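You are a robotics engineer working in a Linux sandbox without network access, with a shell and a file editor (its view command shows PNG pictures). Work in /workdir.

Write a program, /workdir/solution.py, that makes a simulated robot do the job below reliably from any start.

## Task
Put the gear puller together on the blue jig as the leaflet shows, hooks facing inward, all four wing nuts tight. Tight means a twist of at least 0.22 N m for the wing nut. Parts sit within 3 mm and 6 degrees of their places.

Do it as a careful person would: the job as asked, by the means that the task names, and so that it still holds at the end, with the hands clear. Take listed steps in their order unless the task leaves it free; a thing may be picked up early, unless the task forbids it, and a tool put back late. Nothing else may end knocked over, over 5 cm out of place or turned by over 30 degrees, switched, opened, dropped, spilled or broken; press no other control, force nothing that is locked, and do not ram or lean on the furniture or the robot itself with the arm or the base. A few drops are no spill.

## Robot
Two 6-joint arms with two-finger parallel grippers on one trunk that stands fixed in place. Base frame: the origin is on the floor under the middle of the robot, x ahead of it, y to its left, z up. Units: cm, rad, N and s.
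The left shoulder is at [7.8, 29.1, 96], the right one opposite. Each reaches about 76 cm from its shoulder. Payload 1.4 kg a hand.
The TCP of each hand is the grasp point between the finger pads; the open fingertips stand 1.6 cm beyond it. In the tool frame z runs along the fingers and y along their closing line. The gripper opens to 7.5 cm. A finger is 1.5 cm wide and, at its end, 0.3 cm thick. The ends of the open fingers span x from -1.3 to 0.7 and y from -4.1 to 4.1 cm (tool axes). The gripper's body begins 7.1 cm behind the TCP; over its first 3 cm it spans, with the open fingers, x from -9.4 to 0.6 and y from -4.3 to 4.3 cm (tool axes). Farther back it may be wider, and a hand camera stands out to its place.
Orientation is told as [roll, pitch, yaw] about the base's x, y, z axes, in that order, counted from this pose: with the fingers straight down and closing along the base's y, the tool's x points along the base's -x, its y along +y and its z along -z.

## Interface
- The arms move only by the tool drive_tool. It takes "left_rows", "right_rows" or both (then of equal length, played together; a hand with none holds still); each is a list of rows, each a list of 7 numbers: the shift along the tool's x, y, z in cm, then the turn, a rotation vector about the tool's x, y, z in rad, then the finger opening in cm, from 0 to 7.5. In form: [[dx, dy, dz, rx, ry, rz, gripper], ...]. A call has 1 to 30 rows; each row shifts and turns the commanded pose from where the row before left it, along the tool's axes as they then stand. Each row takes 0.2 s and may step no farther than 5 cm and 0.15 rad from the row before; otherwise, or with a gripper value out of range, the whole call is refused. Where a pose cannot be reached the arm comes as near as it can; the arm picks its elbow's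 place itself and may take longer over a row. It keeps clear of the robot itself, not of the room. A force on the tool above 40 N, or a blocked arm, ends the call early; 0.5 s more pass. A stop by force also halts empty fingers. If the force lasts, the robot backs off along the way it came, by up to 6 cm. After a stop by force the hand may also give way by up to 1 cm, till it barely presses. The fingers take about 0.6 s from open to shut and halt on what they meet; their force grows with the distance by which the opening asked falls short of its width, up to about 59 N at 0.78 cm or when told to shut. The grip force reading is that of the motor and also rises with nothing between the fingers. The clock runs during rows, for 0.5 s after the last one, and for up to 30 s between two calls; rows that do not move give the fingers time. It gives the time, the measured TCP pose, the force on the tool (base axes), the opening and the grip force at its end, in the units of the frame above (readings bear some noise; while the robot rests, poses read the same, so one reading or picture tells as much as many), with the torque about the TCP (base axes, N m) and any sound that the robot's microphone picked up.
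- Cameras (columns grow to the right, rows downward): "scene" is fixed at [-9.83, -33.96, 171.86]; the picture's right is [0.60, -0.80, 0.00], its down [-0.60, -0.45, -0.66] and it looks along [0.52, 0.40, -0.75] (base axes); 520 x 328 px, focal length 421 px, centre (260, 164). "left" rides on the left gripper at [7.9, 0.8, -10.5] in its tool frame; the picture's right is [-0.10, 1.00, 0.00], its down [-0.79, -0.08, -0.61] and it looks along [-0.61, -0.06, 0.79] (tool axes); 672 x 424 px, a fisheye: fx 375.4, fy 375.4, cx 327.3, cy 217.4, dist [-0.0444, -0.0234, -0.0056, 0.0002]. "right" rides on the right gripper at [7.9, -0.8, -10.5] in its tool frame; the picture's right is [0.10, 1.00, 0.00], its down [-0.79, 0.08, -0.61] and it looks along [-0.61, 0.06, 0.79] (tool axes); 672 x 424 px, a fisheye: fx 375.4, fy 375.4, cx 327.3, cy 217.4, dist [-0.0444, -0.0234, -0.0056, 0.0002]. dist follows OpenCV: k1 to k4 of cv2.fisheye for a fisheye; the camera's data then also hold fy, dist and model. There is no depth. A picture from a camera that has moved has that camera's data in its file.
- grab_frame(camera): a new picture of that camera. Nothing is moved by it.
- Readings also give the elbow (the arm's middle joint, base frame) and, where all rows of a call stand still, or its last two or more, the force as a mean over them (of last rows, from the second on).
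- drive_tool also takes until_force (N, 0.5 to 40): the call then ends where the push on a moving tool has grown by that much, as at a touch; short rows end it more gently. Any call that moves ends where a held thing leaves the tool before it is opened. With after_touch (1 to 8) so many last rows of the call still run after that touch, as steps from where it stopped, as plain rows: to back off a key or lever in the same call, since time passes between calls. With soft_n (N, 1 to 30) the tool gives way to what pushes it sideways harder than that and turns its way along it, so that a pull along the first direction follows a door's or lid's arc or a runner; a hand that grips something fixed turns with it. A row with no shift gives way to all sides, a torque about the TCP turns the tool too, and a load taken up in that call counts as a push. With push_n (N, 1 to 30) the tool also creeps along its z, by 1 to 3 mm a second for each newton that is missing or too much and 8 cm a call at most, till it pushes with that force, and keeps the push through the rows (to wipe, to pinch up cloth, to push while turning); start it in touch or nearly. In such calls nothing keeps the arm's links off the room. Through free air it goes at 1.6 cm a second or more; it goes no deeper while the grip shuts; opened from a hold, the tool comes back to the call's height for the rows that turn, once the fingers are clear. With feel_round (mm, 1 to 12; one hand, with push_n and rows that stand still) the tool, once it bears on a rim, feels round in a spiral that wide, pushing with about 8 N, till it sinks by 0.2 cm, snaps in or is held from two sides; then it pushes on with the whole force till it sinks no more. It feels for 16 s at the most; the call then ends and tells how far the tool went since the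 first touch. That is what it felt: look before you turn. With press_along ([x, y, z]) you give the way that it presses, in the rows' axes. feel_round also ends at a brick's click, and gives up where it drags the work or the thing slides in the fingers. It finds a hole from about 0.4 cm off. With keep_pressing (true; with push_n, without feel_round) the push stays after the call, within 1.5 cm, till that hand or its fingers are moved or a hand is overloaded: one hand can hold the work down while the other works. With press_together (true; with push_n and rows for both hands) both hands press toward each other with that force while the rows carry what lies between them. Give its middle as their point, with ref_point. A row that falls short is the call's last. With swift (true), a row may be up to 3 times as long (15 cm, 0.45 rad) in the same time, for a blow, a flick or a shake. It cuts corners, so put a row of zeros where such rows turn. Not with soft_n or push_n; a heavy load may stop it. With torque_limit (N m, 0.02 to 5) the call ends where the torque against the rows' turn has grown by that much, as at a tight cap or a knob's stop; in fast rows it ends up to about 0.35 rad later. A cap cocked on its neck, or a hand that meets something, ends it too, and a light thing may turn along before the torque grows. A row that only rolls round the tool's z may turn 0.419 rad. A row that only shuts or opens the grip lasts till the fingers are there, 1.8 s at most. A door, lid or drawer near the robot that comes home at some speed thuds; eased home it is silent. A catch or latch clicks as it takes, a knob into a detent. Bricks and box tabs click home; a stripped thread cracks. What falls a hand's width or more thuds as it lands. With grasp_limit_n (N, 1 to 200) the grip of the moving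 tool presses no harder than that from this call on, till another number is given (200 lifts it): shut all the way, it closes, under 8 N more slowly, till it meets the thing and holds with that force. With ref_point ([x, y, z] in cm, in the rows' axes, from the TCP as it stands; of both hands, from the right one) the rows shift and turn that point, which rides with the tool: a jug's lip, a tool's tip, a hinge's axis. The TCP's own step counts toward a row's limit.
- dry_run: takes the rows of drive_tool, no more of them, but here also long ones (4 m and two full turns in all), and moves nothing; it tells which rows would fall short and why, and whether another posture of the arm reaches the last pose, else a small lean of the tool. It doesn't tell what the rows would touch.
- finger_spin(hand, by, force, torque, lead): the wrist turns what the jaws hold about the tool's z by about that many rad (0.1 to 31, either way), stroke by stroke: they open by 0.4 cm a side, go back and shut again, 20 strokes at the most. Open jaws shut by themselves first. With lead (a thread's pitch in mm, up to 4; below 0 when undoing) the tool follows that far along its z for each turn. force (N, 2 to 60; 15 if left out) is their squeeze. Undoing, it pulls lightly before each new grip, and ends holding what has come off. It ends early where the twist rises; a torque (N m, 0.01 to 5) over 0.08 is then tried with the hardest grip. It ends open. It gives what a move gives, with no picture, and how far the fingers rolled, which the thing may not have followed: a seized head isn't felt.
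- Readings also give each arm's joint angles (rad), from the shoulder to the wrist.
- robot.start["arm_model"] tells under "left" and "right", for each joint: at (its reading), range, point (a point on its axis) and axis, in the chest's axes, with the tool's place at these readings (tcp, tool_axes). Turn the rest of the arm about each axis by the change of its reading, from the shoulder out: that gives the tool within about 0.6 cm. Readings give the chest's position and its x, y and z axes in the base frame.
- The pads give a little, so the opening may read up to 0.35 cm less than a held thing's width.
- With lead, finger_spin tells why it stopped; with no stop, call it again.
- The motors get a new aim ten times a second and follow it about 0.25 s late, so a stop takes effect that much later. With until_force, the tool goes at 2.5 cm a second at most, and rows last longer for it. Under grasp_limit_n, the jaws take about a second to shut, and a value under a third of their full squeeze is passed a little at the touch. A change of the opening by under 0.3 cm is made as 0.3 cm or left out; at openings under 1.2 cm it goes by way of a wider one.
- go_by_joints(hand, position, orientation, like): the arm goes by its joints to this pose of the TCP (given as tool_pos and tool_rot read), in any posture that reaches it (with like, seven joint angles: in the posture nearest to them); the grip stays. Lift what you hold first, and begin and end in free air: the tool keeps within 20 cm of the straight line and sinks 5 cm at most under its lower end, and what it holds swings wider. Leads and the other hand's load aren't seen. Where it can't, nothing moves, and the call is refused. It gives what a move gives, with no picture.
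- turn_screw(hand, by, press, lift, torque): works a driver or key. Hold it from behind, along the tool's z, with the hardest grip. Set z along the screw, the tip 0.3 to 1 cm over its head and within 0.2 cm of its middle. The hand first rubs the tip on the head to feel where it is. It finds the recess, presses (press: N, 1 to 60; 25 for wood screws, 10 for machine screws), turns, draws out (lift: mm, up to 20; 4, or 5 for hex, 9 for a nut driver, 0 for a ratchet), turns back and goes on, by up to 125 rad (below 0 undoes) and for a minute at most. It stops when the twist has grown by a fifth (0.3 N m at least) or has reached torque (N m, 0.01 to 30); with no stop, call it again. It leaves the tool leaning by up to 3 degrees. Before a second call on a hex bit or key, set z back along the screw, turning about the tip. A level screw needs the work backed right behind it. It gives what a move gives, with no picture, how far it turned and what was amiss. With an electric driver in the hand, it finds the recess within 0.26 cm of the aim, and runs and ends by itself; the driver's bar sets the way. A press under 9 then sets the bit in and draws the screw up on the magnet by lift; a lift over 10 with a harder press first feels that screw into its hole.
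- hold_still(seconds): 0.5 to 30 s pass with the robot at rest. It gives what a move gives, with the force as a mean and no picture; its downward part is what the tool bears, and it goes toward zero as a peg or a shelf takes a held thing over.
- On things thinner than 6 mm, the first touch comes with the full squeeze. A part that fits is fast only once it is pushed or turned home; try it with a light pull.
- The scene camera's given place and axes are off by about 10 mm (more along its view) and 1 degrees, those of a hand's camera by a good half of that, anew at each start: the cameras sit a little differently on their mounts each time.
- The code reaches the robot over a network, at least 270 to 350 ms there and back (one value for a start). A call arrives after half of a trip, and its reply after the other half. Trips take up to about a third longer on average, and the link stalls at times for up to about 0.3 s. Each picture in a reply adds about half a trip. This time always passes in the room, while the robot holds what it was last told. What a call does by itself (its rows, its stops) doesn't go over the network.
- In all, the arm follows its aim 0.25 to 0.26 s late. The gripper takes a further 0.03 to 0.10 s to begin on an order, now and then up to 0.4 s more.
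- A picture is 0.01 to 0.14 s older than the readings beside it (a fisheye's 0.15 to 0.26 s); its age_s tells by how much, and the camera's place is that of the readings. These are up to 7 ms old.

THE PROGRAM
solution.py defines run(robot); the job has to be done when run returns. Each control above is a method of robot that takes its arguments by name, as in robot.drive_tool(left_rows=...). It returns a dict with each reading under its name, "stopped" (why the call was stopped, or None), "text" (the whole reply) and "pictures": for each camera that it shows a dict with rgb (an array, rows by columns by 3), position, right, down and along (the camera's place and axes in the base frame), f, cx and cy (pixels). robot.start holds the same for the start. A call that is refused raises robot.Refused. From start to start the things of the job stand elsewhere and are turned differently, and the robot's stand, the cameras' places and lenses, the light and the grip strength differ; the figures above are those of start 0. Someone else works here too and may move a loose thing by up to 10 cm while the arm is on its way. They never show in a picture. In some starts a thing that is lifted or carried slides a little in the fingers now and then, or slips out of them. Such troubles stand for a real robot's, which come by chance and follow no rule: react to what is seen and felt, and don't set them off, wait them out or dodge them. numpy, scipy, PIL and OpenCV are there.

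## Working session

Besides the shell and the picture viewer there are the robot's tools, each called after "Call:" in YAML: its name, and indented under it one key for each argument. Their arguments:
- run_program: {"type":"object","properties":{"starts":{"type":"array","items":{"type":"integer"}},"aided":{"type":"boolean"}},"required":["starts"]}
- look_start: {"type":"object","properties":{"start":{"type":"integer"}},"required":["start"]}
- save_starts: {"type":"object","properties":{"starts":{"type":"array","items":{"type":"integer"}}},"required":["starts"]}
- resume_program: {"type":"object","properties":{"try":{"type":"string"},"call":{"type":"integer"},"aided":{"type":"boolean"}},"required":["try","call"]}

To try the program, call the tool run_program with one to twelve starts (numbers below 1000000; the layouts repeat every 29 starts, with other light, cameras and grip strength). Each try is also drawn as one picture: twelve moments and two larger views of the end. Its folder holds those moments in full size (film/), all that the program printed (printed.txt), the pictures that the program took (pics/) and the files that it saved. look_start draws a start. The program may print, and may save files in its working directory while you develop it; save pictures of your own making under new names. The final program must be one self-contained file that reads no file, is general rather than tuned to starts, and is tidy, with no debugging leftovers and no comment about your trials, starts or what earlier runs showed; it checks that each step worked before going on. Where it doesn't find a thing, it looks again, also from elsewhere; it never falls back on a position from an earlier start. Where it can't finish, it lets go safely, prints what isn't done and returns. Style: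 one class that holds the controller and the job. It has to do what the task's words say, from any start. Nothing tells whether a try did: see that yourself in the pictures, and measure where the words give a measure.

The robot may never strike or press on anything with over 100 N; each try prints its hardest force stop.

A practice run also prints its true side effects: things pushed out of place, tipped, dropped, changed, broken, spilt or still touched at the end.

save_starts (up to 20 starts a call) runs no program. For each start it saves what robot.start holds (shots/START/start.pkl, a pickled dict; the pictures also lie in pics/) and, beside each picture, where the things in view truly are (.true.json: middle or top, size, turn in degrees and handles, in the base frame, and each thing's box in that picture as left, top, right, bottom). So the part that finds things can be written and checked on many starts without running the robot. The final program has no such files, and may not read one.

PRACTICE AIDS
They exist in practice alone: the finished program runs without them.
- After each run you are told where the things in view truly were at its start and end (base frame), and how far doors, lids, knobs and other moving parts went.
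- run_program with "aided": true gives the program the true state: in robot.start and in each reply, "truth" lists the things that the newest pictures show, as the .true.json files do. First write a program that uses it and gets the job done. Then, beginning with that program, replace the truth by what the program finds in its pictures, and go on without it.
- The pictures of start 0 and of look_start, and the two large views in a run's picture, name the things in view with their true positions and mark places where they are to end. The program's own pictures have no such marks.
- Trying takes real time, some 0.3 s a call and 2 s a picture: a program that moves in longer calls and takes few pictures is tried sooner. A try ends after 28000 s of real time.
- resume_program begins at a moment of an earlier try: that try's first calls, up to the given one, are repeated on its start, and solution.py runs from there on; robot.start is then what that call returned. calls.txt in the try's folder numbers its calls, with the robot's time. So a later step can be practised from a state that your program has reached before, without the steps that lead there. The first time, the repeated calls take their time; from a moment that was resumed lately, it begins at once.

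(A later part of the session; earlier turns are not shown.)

```bash
cd /workdir; cat runs/022_start22/log.txt | cut -c1-200 | head -130
```

```text
451 nut 0.71 [  0.2   0.1   8.5 | -0.2   0.1  84.1] [([34.2, -4.9, 80.6], -96.0)]
453 at False [  0.9  -1.4  -0.3 | -0.1  -0.0  -0.1]
454 shut [  0.6   0.3   8.0 | -0.1   0.0  84.1] 1.80 [-0.5, -0.5, -0.3] [-0.01, -0.05, -0.02] lag [ 30.0 -30.0  10.0 |-114.6 286.5 171.9] 852.00
455 twisted [  2.3  -0.4   6.9 | -0.4  -0.0 -42.9] 1.80 [3.8, 2.7, 3.3] [0.05, 0.03, 0.09] lag [ -0.0 -100.0 310.0 |802.1 1317.8 1718.9] 856.60
459 at False [  1.1  -0.3  -1.2 |  0.0   0.1   0.1]
460 shut [  2.3  -0.4   6.9 | -0.4  -0.0 -42.9] 1.80 [-1.8, -1.5, -0.1] [0.06, -0.02, 0.01] lag [ 30.0 -40.0  10.0 |-458.4 171.9 171.9] 869.30
461 twisted [ -1.4  -1.9   5.8 |  0.8   0.7 138.0] 1.80 [2.2, 2.9, 3.7] [0.01, -0.04, 0.06] lag [-50.0 -80.0 290.0 |-114.6 1661.6 1776.2] 875.20
465 at False [  0.6   1.0   0.4 | -0.2  -0.0  -0.0]
466 shut [ -1.4  -1.9   5.8 |  0.8   0.7 138.0] 1.83 [-0.2, 1.2, -0.1] [-0.04, 0.0, -0.03] lag [ 30.0 -30.0  -0.0 |401.1 171.9 171.9] 887.70
467 twisted [  1.0  -0.6   4.8 |  0.7  -0.8 -41.3] 1.83 [3.3, 2.2, 1.6] [0.07, -0.01, 0.07] lag [-20.0 -90.0 300.0 |1145.9 1203.2 1718.9] 893.60
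470 nut 0.80 [ -0.0   0.1   6.3 |  0.1  -0.0 139.6] []
472 at False [  0.6  -0.0   1.2 | -0.2  -0.2  -0.1]
473 shut [  0.1  -0.1   6.2 | -0.0   0.1 139.7] 1.80 [-0.1, -0.6, 0.0] [0.04, -0.01, 0.0] lag [ 10.0 -40.0 -30.0 | 57.3 171.9 286.5] 907.00
474 twisted [ -0.0  -0.6   5.6 | -0.1  -0.1 -39.5] 1.80 [3.4, 2.1, 3.5] [-0.02, 0.02, 0.12] lag [-50.0 -30.0 220.0 |974.0 1489.7 1776.2] 913.00
478 at False [  0.2  -0.6  -0.3 |  0.1  -0.2  -0.0]
479 shut [ -0.0  -0.6   5.6 | -0.1  -0.1 -39.5] 1.80 [0.4, 1.0, 0.0] [0.02, -0.02, -0.02] lag [ 20.0 -30.0 -20.0 |-57.3 171.9 171.9] 925.50
480 twisted [  0.3  -1.3   4.3 | -0.0   0.9 141.1] 1.80 [2.9, 2.9, 3.3] [0.04, 0.02, 0.11] lag [-70.0 -110.0 340.0 |401.1 1145.9 1547.0] 931.40
484 at False [  0.9  -0.7  -0.4 |  0.1   0.1  -0.2]
485 shut [  0.3  -1.3   4.3 | -0.0   0.9 141.1] 1.80 [-0.1, 0.8, -0.8] [0.02, -0.04, -0.02] lag [ 10.0 -40.0   0.0 |-114.6 229.2 114.6] 943.50
486 twisted [  0.1  -0.2   3.1 |  0.3   0.4 -38.3] 1.80 [2.4, 2.8, 3.2] [0.08, -0.03, 0.12] lag [-70.0 -130.0 360.0 |343.8 1718.9 1547.0] 949.40
489 nut 0.77 [ -0.2   0.1   4.5 |  0.0  -0.2 141.4] [([34.2, -4.9, 80.1], -39.0)]
491 at False [ -0.5  -0.5  -0.0 | -0.3  -0.1  -0.1]
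492 shut [ -0.0  -0.2   4.2 | -0.0  -0.1 141.4] 1.80 [-0.5, -1.0, -0.6] [0.05, -0.01, 0.02] lag [ -0.0 -60.0  30.0 |-343.8  57.3   0.0] 963.60
493 twisted [ -0.9  -0.7   3.2 | -0.7   0.4 -38.2] 1.80 [2.0, 2.2, 2.1] [0.09, 0.01, 0.09] lag [-60.0 -120.0 380.0 |114.6 1604.3 1432.4] 969.50
497 at False [  0.1   0.1   0.2 |  0.1  -0.1  -0.2]
498 shut [ -0.9  -0.7   3.2 | -0.7   0.4 -38.2] 1.80 [-1.0, -0.4, 1.2] [0.01, -0.02, 0.01] lag [ 10.0 -50.0  20.0 |-114.6 286.5 114.6] 981.90
499 twisted [ -0.0  -1.0   2.6 | -0.6  -0.5 142.5] 1.80 [2.6, 2.7, 2.7] [0.08, 0.0, 0.08] lag [-70.0 -90.0 340.0 |573.0 1375.1 1776.2] 987.80
503 at False [  0.2  -0.0  -0.7 | -0.2   0.1  -0.4]
504 shut [ -0.0  -1.0   2.6 | -0.6  -0.5 142.5] 1.80 [0.0, -0.2, -0.2] [0.01, -0.04, -0.01] lag [ 10.0 -50.0 -10.0 | 57.3 229.2 114.6] 1000.20
505 twisted [ -0.0  -0.8   1.7 | -0.7   0.5 -37.2] 1.80 [4.1, 3.5, 2.6] [0.04, 0.04, 0.08] lag [-80.0 -90.0 330.0 |515.7 1547.0 1260.5] 1006.10
508 nut 0.76 [ -0.1   0.1   2.1 |  0.0   0.0 142.8] [([34.2, -4.9, 79.9], 143.0)]
510 at False [ -0.5  -0.5   0.1 |  0.1   0.1  -0.1]
511 shut [ -0.1   0.3   1.8 | -0.1   0.1 142.8] 1.80 [0.1, -1.8, -0.4] [0.02, -0.04, -0.01] lag [  0.0 -50.0  30.0 |-458.4 229.2  -0.0] 1019.60
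512 twisted [ -0.8  -1.1   1.0 | -0.6   0.1 -36.6] 1.80 [2.2, 2.6, 2.5] [0.03, 0.01, 0.1] lag [-90.0 -80.0 320.0 |229.2 1260.5 1547.0] 1025.50
515 nut 0.73 [ -0.2   0.1   1.5 | -0.1  -0.1 143.6] [([34.2, -4.9, 79.8], -37.0)]
STATE s10 515
517 at False [ -0.9  -0.1  -0.1 | -0.1  -0.1  -0.3]
518 shut [ -0.3   0.4   1.3 | -0.2   0.0 143.7] 1.80 [-0.3, -0.5, -0.5] [0.06, -0.05, 0.0] lag [ 10.0 -50.0  30.0 |-401.1 286.5 -57.3] 1038.80
519 twisted [ -1.4  -0.5  -0.5 | -0.8   0.4 -33.8] 1.80 [3.8, 2.6, 2.8] [-0.07, 0.04, 0.41] lag [-100.0 -150.0 390.0 |171.9 1432.4 3380.5] 1044.70
522 nut 0.76 [ -0.2   0.2   0.7 |  0.1   0.2 169.8] [([34.2, -4.9, 79.8], 170.0)]
STATE s11 522
524 at True [  0.0   0.6  -0.4 | -0.1  -0.2  -0.1]
525 shut [  0.3   0.1   0.4 | -0.1   0.3 169.9] 4.28 [-1.3, -1.8, 0.5] [0.1, -0.02, 0.01] lag [-10.0 -50.0  50.0 |-343.8 286.5 -57.3] 1056.40
526   step [  1.7   0.0   0.4 | -0.9   0.2 163.9] 4.28 [-2.4, -3.5, 0.0] [0.03, 0.09, 0.41] lag [-110.0 200.0 -120.0 |-687.5 1031.3 3495.0] 1058.10
527   step [  2.8   0.9   0.7 | -1.3   0.0 157.1] 4.25 [-3.3, -3.1, 0.8] [0.0, 0.07, 0.31] lag [-100.0 180.0 -70.0 |-515.7 1317.8 2750.2] 1059.80
!! 528 drive_tool stopped in row 4 (right hand): the held thing left the tool; the commanded pose is now the measured one []
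529   step [ 16.4  -4.7   2.0 | -5.4   0.3 147.3] 1.24 [1.0, -0.3, 0.8] [0.12, 0.15, -0.02] lag [  0.0  10.0   0.0 |  0.0 -114.6   0.0] 1063.40
530   step [ 16.5  -5.9   2.8 | -5.6   0.6 138.6] 1.15 [-2.7, -2.1, 3.1] [0.13, 0.14, 0.05] lag [-50.0 350.0 -150.0 |1031.3 974.0 1088.6] 1065.60
531   step [ 16.3  -6.3   3.4 | -5.6   0.5 129.9] 1.05 [-3.6, -2.8, 3.8] [0.17, 0.16, 0.01] lag [-60.0 370.0 -190.0 |1317.8 1260.5 1088.6] 1067.30
532   step [ 15.7  -6.4   4.3 | -5.5   0.7 120.9] 0.93 [-3.5, -2.6, 2.4] [0.21, 0.11, -0.02] lag [-70.0 350.0 -140.0 |916.7 1260.5 630.3] 1069.00
533   step [ 15.3  -6.6   5.1 | -4.9   0.8 111.0] 0.78 [-3.6, -4.0, 2.0] [0.22, 0.14, -0.12] lag [-20.0 310.0 -110.0 |744.8 1604.3 114.6] 1070.70
534   step [ 16.8  -0.9   5.5 | -3.8  -0.6 100.6] 0.31 [-4.3, -0.3, 0.6] [0.1, -0.03, -0.13] lag [-50.0 260.0 -130.0 |1833.5 2234.5 -573.0] 1073.20
535   step [ 16.8  -1.7   5.5 | -4.4  -0.3  93.3] 0.31 [-0.7, -1.5, 2.7] [0.05, 0.02, 0.27] lag [-90.0 130.0 -40.0 |974.0 1031.3 2234.5] 1075.00
536   step [ 16.8  -2.9   5.6 | -5.0  -0.0  86.5] 0.31 [0.0, -1.0, 4.2] [0.03, 0.05, 0.32] lag [-90.0 170.0 -80.0 |1088.6 1031.3 2807.5] 1076.70
537   step [ 16.5  -4.6   5.6 | -5.6   0.4  79.8] 0.37 [-1.1, -1.6, 2.9] [0.06, 0.04, 0.37] lag [-90.0 190.0 -100.0 |1031.3 916.7 2864.8] 1078.30
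538   step [ 15.6  -5.7   5.6 | -6.1   0.7  73.3] 0.43 [-2.7, -1.8, 2.4] [0.02, -0.01, 0.37] lag [-100.0 230.0 -150.0 |1203.2 744.8 2922.1] 1080.50
539   step [ 15.1  -6.3   5.4 | -6.3   0.9  66.6] 0.50 [-2.4, -1.9, 1.6] [0.01, 0.03, 0.31] lag [-90.0 240.0 -160.0 |1317.8 458.4 2807.5] 1082.80
540   step [ 14.4  -6.1   5.4 | -6.3   1.0  59.4] 0.59 [-2.2, -1.9, 2.0] [-0.06, 0.0, 0.29] lag [-80.0 250.0 -170.0 |1375.1 229.2 2406.4] 1084.50
543 nut 0.74 [ -0.3   0.1   0.9 | -0.0   0.1 166.3] [([34.2, -4.9, 79.8], 167.0)]
STATE s12 543
545 at True [  1.0   0.3   1.6 | -0.0  -0.0  -0.6]
546 shut [  0.6  -1.1   1.0 | -0.2   0.4 166.2] 4.28 [0.8, 2.2, 0.9] [0.03, 0.01, 0.08] lag [-10.0 -40.0  -0.0 |-229.2 343.8 -57.3] 1096.80
547   step [  2.2  -0.6   0.7 | -1.0   0.0 160.0] 4.28 [-1.4, -1.7, 0.2] [-0.06, 0.15, 0.38] lag [-100.0 190.0 -160.0 |-171.9 1203.2 3265.9] 1098.50
548   step [  3.5   1.3   0.4 | -1.9  -0.4 153.2] 4.25 [-2.5, -1.6, 0.1] [0.02, 0.11, 0.27] lag [-120.0 190.0 -150.0 |286.5 1145.9 2635.6] 1100.20
!! 549 drive_tool stopped in row 4 (right hand): the held thing left the tool; the commanded pose is now the measured one []
550   step [ 11.4  -0.3   1.5 | -3.9  -0.8 144.0] 2.94 [0.0, 0.1, -0.4] [0.01, 0.06, 0.0] lag [ -0.0  -0.0  -0.0 | -0.0   0.0  57.3] 1103.10
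551   step [ 12.6   1.3   1.5 | -4.0  -1.4 133.5] 2.73 [-2.9, -2.3, 0.2] [0.15, 0.17, -0.2] lag [-30.0 250.0 -180.0 |1718.9 1260.5 -515.7] 1105.30
!! 552 drive_tool stopped in row 4 (right hand): the held thing left the tool; the commanded pose is now the measured one []
553   step [ 23.4   0.0   2.9 | -6.8  -2.2 123.4] 0.78 [-0.2, 0.5, 0.2] [-0.02, 0.09, -0.15] lag [ -0.0   0.0  20.0 |171.9 -114.6 -343.8] 1108.10
554   step [ 23.5   6.2   2.5 | -6.1  -3.1 114.5] 0.31 [-3.6, -3.4, 0.7] [0.46, 0.04, -0.01] lag [-70.0 300.0 -160.0 |2119.9 2062.6 515.7] 1109.80
555   step [ 23.8   4.7   2.8 | -6.8  -2.4 106.8] 0.34 [-1.8, -3.6, 0.3] [0.26, 0.14, 0.21] lag [-40.0 260.0 -130.0 |1088.6 916.7 2005.4] 1111.50
556   step [ 24.1   1.7   2.9 | -7.5  -1.5  99.1] 0.34 [-3.2, -4.6, 1.4] [0.22, 0.12, 0.21] lag [-20.0 310.0 -170.0 |1088.6 802.1 2119.9] 1113.70
557   step [ 24.3  -1.5   2.6 | -8.1  -0.5  91.6] 0.37 [-2.8, -4.5, 1.6] [0.3, 0.04, 0.26] lag [-30.0 300.0 -150.0 |974.0 802.1 2291.8] 1115.40
558   step [ 24.0  -3.8   2.5 | -8.6   0.4  84.3] 0.43 [-2.9, -4.5, 0.7] [0.29, 0.05, 0.28] lag [-60.0 300.0 -150.0 |974.0 859.4 2349.1] 1117.10
559   step [ 23.5  -5.7   2.7 | -8.9   1.4  76.6] 0.50 [-3.9, -4.5, 0.8] [0.21, -0.01, 0.22] lag [-70.0 290.0 -120.0 |687.5 744.8 2005.4] 1119.30
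560   step [ 23.2  -6.9   2.9 | -9.0   2.0  68.9] 0.56 [-4.1, -3.9, 2.0] [0.27, -0.04, 0.23] lag [-70.0 320.0 -170.0 |1088.6 171.9 1890.8] 1121.50
561   step [ 22.1  -8.1   2.7 | -8.7   3.0  61.1] 0.62 [-3.8, -5.5, 1.1] [0.19, -0.04, 0.21] lag [-60.0 270.0 -110.0 |573.0 -114.6 1948.1] 1123.70
STATE s13 563
565 at False [ -0.2   1.8  -5.9 | -0.4  -0.2  -0.3]
566 shut [ 22.1  -8.1   2.7 | -8.7   3.0  61.1] 1.21 [2.1, 2.9, 1.7] [0.05, 0.2, -0.01] lag [-20.0 -20.0  10.0 |-916.7 1890.8 -114.6] 1135.10
567   step [ 20.4  -9.6   3.0 | -8.3   4.0  52.1] 1.12 [-1.3, -2.0, 3.1] [0.08, 0.29, 0.01] lag [-60.0 150.0 -70.0 |-1661.6 1432.4 744.8] 1136.90
568   step [ 18.5 -10.7   3.3 | -7.5   5.2  42.5] 0.99 [-0.4, 0.8, 1.7] [0.13, 0.26, -0.06] lag [-30.0  70.0  20.0 |-1833.5 1833.5 286.5] 1139.10
569   step [ 16.4  -4.7   3.7 | -5.4   6.0  32.8] 0.34 [0.4, 3.7, 3.1] [-0.13, -0.08, -0.01] lag [-90.0  30.0 130.0 |-1317.8 2807.5 -229.2] 1141.30
570   step [ 15.5  -5.4   3.3 | -5.5   6.5  25.2] 0.34 [1.8, 4.7, 4.5] [-0.07, -0.15, 0.23] lag [-120.0 -50.0 260.0 |-2177.2 1260.5 1948.1] 1143.10
571   step [ 14.6  -6.9   3.3 | -5.7   7.0  17.9] 0.34 [2.3, 2.0, 5.2] [-0.04, -0.18, 0.24] lag [-120.0 -40.0 260.0 |-2291.8 1145.9 2177.2] 1144.80
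572   step [ 13.3  -8.4   3.6 | -6.0   7.2  10.5] 0.34 [1.8, 2.4, 5.3] [-0.15, -0.09, 0.24] lag [-140.0 -10.0 220.0 |-1833.5 916.7 2005.4] 1146.60
573   step [ 12.0 -10.1   3.5 | -6.5   7.5   3.5] 0.34 [3.0, 4.1, 4.7] [-0.2, 0.01, 0.27] lag [-150.0 -20.0 230.0 |-1317.8 859.4 2349.1] 1148.30
574   step [ 11.1 -11.1   3.7 | -6.6   7.7  -3.1] 0.37 [1.3, 2.4, 4.5] [-0.1, -0.1, 0.35] lag [-140.0 -10.0 230.0 |-515.7 1145.9 2864.8] 1150.00
575   step [  9.9 -12.0   3.7 | -6.6   8.1  -9.6] 0.37 [3.0, 3.9, 3.5] [-0.19, 0.04, 0.4] lag [-120.0 -10.0 230.0 |-57.3 1375.1 2922.1] 1151.70
576   step [  8.5 -12.1   3.7 | -6.7   8.5 -16.0] 0.43 [2.9, 3.4, 3.9] [-0.19, -0.04, 0.4] lag [-140.0 -40.0 270.0 |  0.0 1375.1 3036.7] 1153.90
577   step [  7.3 -10.8   3.9 | -6.3   8.9 -22.3] 0.53 [2.9, 3.2, 4.8] [-0.15, 0.14, 0.34] lag [-140.0 -30.0 260.0 |458.4 1260.5 2922.1] 1156.20
578   step [  5.6 -10.1   3.9 | -6.0   9.4 -28.8] 0.65 [3.0, 3.7, 3.5] [-0.16, 0.11, 0.34] lag [-130.0 -30.0 240.0 |515.7 1088.6 2807.5] 1158.40
STATE s14 580
582 at True [ -1.2  -1.7  -6.5 |  0.1  -0.3  -0.0]
583 shut [  5.6 -10.1   3.9 | -6.0   9.4 -28.8] 0.00 [0.4, -1.2, 0.0] [0.03, 0.04, 0.02] lag [-20.0  10.0  10.0 |-573.0 630.3 -57.3] 1169.80
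584   step [  4.1 -11.7   4.2 | -5.6  10.0 -37.4] 0.00 [-1.0, -1.3, 0.2] [0.02, 0.05, 0.06] lag [-70.0 160.0 -50.0 |-1088.6 1375.1 1145.9] 1171.60
585   step [  3.4 -12.9   4.2 | -5.1  10.5 -45.9] 0.00 [0.1, 0.2, 1.0] [0.02, 0.09, 0.08] lag [-90.0 100.0  20.0 |-916.7 1260.5 1203.2] 1173.30
586   step [  3.5 -13.4   4.0 | -4.6  10.7 -54.6] 0.00 [-0.2, 0.4, 2.1] [0.06, 0.11, 0.04] lag [-100.0  70.0  70.0 |-515.7 1088.6 974.0] 1175.00
587   step [  4.8 -13.8   3.9 | -3.8  10.8 -63.1] 0.00 [-0.5, 0.5, 0.4] [0.02, 0.05, 0.04] lag [-80.0  50.0 110.0 |-114.6 1203.2 1203.2] 1176.70
588   step [  6.0 -13.3   3.5 | -2.9  10.9 -71.8] 0.00 [1.2, 0.7, 0.6] [0.05, 0.06, 0.02] lag [-100.0  40.0 130.0 |286.5 1203.2 974.0] 1178.40
589   step [  6.1 -13.4   1.9 | -2.1  11.0 -80.5] 0.00 [2.0, 0.7, -0.1] [0.08, 0.03, 0.07] lag [-100.0  30.0 110.0 |687.5 1260.5 916.7] 1180.10
590   step [  7.3 -13.5   0.5 | -1.2  10.9 -88.9] 0.00 [1.1, 1.4, 0.4] [0.05, 0.03, 0.01] lag [-90.0  10.0 170.0 |974.0 1088.6 1145.9] 1181.80
591   step [  7.5 -13.7  -0.7 | -0.6  10.7 -97.6] 0.00 [1.5, 1.2, 0.8] [0.08, 0.0, 0.06] lag [-100.0  20.0 180.0 |974.0 1031.3 859.4] 1183.60
592   step [  7.1 -13.0  -2.4 |  0.3  10.9 -106.2] 0.00 [1.2, 2.1, 1.6] [0.07, 0.02, 0.09] lag [-80.0  20.0 140.0 |1260.5 1317.8 916.7] 1185.30
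593   step [  4.1 -13.3  -5.0 |  0.5  11.2 -114.6] 0.00 [0.9, 1.5, 1.0] [0.1, 0.02, 0.04] lag [-80.0  -0.0 140.0 |1031.3 1145.9 1203.2] 1187.00
594   step [  1.3 -14.0  -6.8 |  0.6  11.5 -122.8] 0.00 [2.2, 0.2, 1.6] [0.06, -0.02, 0.08] lag [-70.0 -20.0 230.0 |630.3 630.3 1375.1] 1188.70
595   step [  0.1 -14.5  -6.8 |  1.1  11.5 -131.8] 0.00 [4.8, 2.4, 4.2] [-0.03, 0.04, 0.06] lag [-60.0   0.0 260.0 |458.4   0.0 687.5] 1190.50
598 nut 0.76 [ -0.0   0.2   0.2 | -0.0   0.1 161.5] []
STATE s15 598
600 at True [  1.9   1.4   2.4 |  0.0   0.2  -0.5]
601 shut [ -1.1  -0.4  -0.2 |  0.2   0.5 161.6] 4.28 [0.4, 0.1, 0.5] [0.03, 0.1, -0.02] lag [ 10.0  -0.0 -20.0 | 57.3 -229.2 -114.6] 1202.40
602   step [ -0.0   1.0  -0.4 | -0.5   0.1 155.6] 4.28 [-1.9, -1.6, -0.1] [0.01, 0.15, 0.43] lag [-120.0 210.0 -160.0 |171.9 1317.8 3380.5] 1204.10
603   step [  1.3   2.7  -0.5 | -1.1  -0.6 148.9] 4.25 [-2.0, -1.3, 0.0] [0.01, 0.02, 0.3] lag [-110.0 210.0 -150.0 |573.0 1375.1 2807.5] 1205.80
!! 604 drive_tool stopped in row 4 (right hand): the held thing left the tool; the commanded pose is now the measured one []
605   step [  9.9   2.4  -0.2 | -3.5  -1.3 139.5] 2.94 [-0.6, 0.3, -0.4] [0.02, 0.12, -0.04] lag [ -0.0  -0.0  -0.0 | -0.0   0.0  -0.0] 1209.50
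606   step [ 11.0   3.1  -0.1 | -3.5  -1.4 130.7] 2.82 [-1.7, -2.8, 0.2] [0.21, 0.25, -0.03] lag [-30.0 250.0 -170.0 |1489.7 1432.4 974.0] 1211.70
607   step [ 14.3   3.0  -0.3 | -3.8  -1.8 119.7] 2.45 [-2.2, -3.6, 0.1] [0.27, 0.09, -0.28] lag [  0.0 210.0 -150.0 |1661.6 1088.6 -630.3] 1213.50
!! 608 drive_tool stopped in row 4 (right hand): the held thing left the tool; the commanded pose is now the measured one []
609   step [ 22.6  -3.5   0.4 | -6.2  -1.6 108.8] 0.87 [1.2, -1.7, 1.0] [0.1, 0.06, -0.13] lag [ 10.0  10.0  10.0 |  0.0  -0.0 -114.6] 1217.00
610   step [ 23.9  -5.3   0.4 | -6.6  -0.7  99.0] 0.68 [-3.4, -3.3, 2.8] [0.17, -0.04, -0.11] lag [-10.0 290.0 -110.0 |744.8 744.8 114.6] 1218.70
611   step [ 24.2  -6.5   0.3 | -6.7  -0.1  89.9] 0.53 [-3.0, -3.6, 2.7] [0.28, -0.01, -0.03] lag [-20.0 340.0 -160.0 |1031.3 1088.6 687.5] 1220.50
612   step [ 24.0  -8.1   0.5 | -7.1   0.5  81.0] 0.43 [-3.4, -3.4, 3.0] [0.32, 0.01, 0.01] lag [-50.0 360.0 -170.0 |916.7 859.4 802.1] 1222.20
613   step [ 23.4  -9.4   0.3 | -6.7   1.6  72.6] 0.40 [-4.3, -5.0, 2.8] [0.39, -0.01, 0.13] lag [-20.0 300.0 -100.0 |515.7 916.7 1547.0] 1223.90
614   step [ 23.0 -10.8   0.4 | -6.4   2.3  65.2] 0.40 [-3.7, -3.7, 1.4] [0.23, -0.03, 0.25] lag [-40.0 310.0 -160.0 |974.0  57.3 2406.4] 1225.60
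615   step [ 22.2 -11.9   0.4 | -6.3   3.0  57.9] 0.50 [-3.3, -2.7, 1.5] [0.14, -0.12, 0.22] lag [-60.0 270.0 -170.0 |974.0 -515.7 2406.4] 1227.80
616   step [ 21.3 -13.4   0.5 | -6.4   3.5  50.3] 0.56 [-4.9, -3.1, 0.3] [0.1, -0.16, 0.26] lag [-90.0 250.0 -190.0 |1031.3 -1432.4 2005.4] 1230.00
619 nut 0.78 [ -0.2  -0.0   0.0 |  0.1   0.0 163.3] [([34.2, -4.9, 79.8], 163.0)]
STATE s16 619
621 at True [  1.6   1.8   1.8 | -0.2   0.3  -0.5]
622 shut [ -0.4  -1.7   0.0 |  0.2   0.6 163.3] 4.28 [0.5, -0.4, 0.0] [0.03, 0.06, 0.01] lag [ 20.0 -30.0 -10.0 | 57.3 171.9 -57.3] 1241.80
```

```bash
cd /workdir; ls; ls src dev; wc -l src/*.py dev/*.py; cat dev/build.sh
```

```text
__pycache__
dev
pics
runs
shots
solution.py
src
start0
tmp
dev:
aid.py
ba.py
ba2.py
base.py
build.sh
cal.py
e1.py
e2.py
e3.py
e4.py
e5.py
e6.py
e7.py
e8.py
e9.py
fake.py
fitshape.py
fric.py
geo.py
hooks.py
jigfit.py
kin.py
lib.py
mont.py
offcal.py
show.py
steps.py
truths.py
zoom.py

src:
a_geom.py
b_shapes.py
c_arm.py
d_ctl.py
e_cal.py
f_plan.py
g_job.py
h_place.py
i_nut.py
   309 src/a_geom.py
   143 src/b_shapes.py
    96 src/c_arm.py
   220 src/d_ctl.py
    88 src/e_cal.py
    58 src/f_plan.py
    54 src/g_job.py
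    80 src/h_place.py
    26 src/i_nut.py
    41 dev/aid.py
    44 dev/ba.py
    13 dev/ba2.py
    48 dev/base.py
    42 dev/cal.py
    50 dev/e1.py
    58 dev/e2.py
    62 dev/e3.py
    36 dev/e4.py
    45 dev/e5.py
    30 dev/e6.py
    42 dev/e7.py
    41 dev/e8.py
    49 dev/e9.py
    14 dev/fake.py
    38 dev/fitshape.py
    16 dev/fric.py
    37 dev/geo.py
    43 dev/hooks.py
    59 dev/jigfit.py
    30 dev/kin.py
    24 dev/lib.py
    15 dev/mont.py
    74 dev/offcal.py
     5 dev/show.py
    17 dev/steps.py
    13 dev/truths.py
     5 dev/zoom.py
  2065 total
#!/bin/bash
# usage: build.sh [experiment.py]
cd /workdir
if [ -n "$1" ]; then cat src/[a-y]_*.py dev/hooks.py dev/aid.py $1 > solution.py; else cat src/*.py > solution.py; fi
python3 -m py_compile solution.py && wc -l solution.py
```

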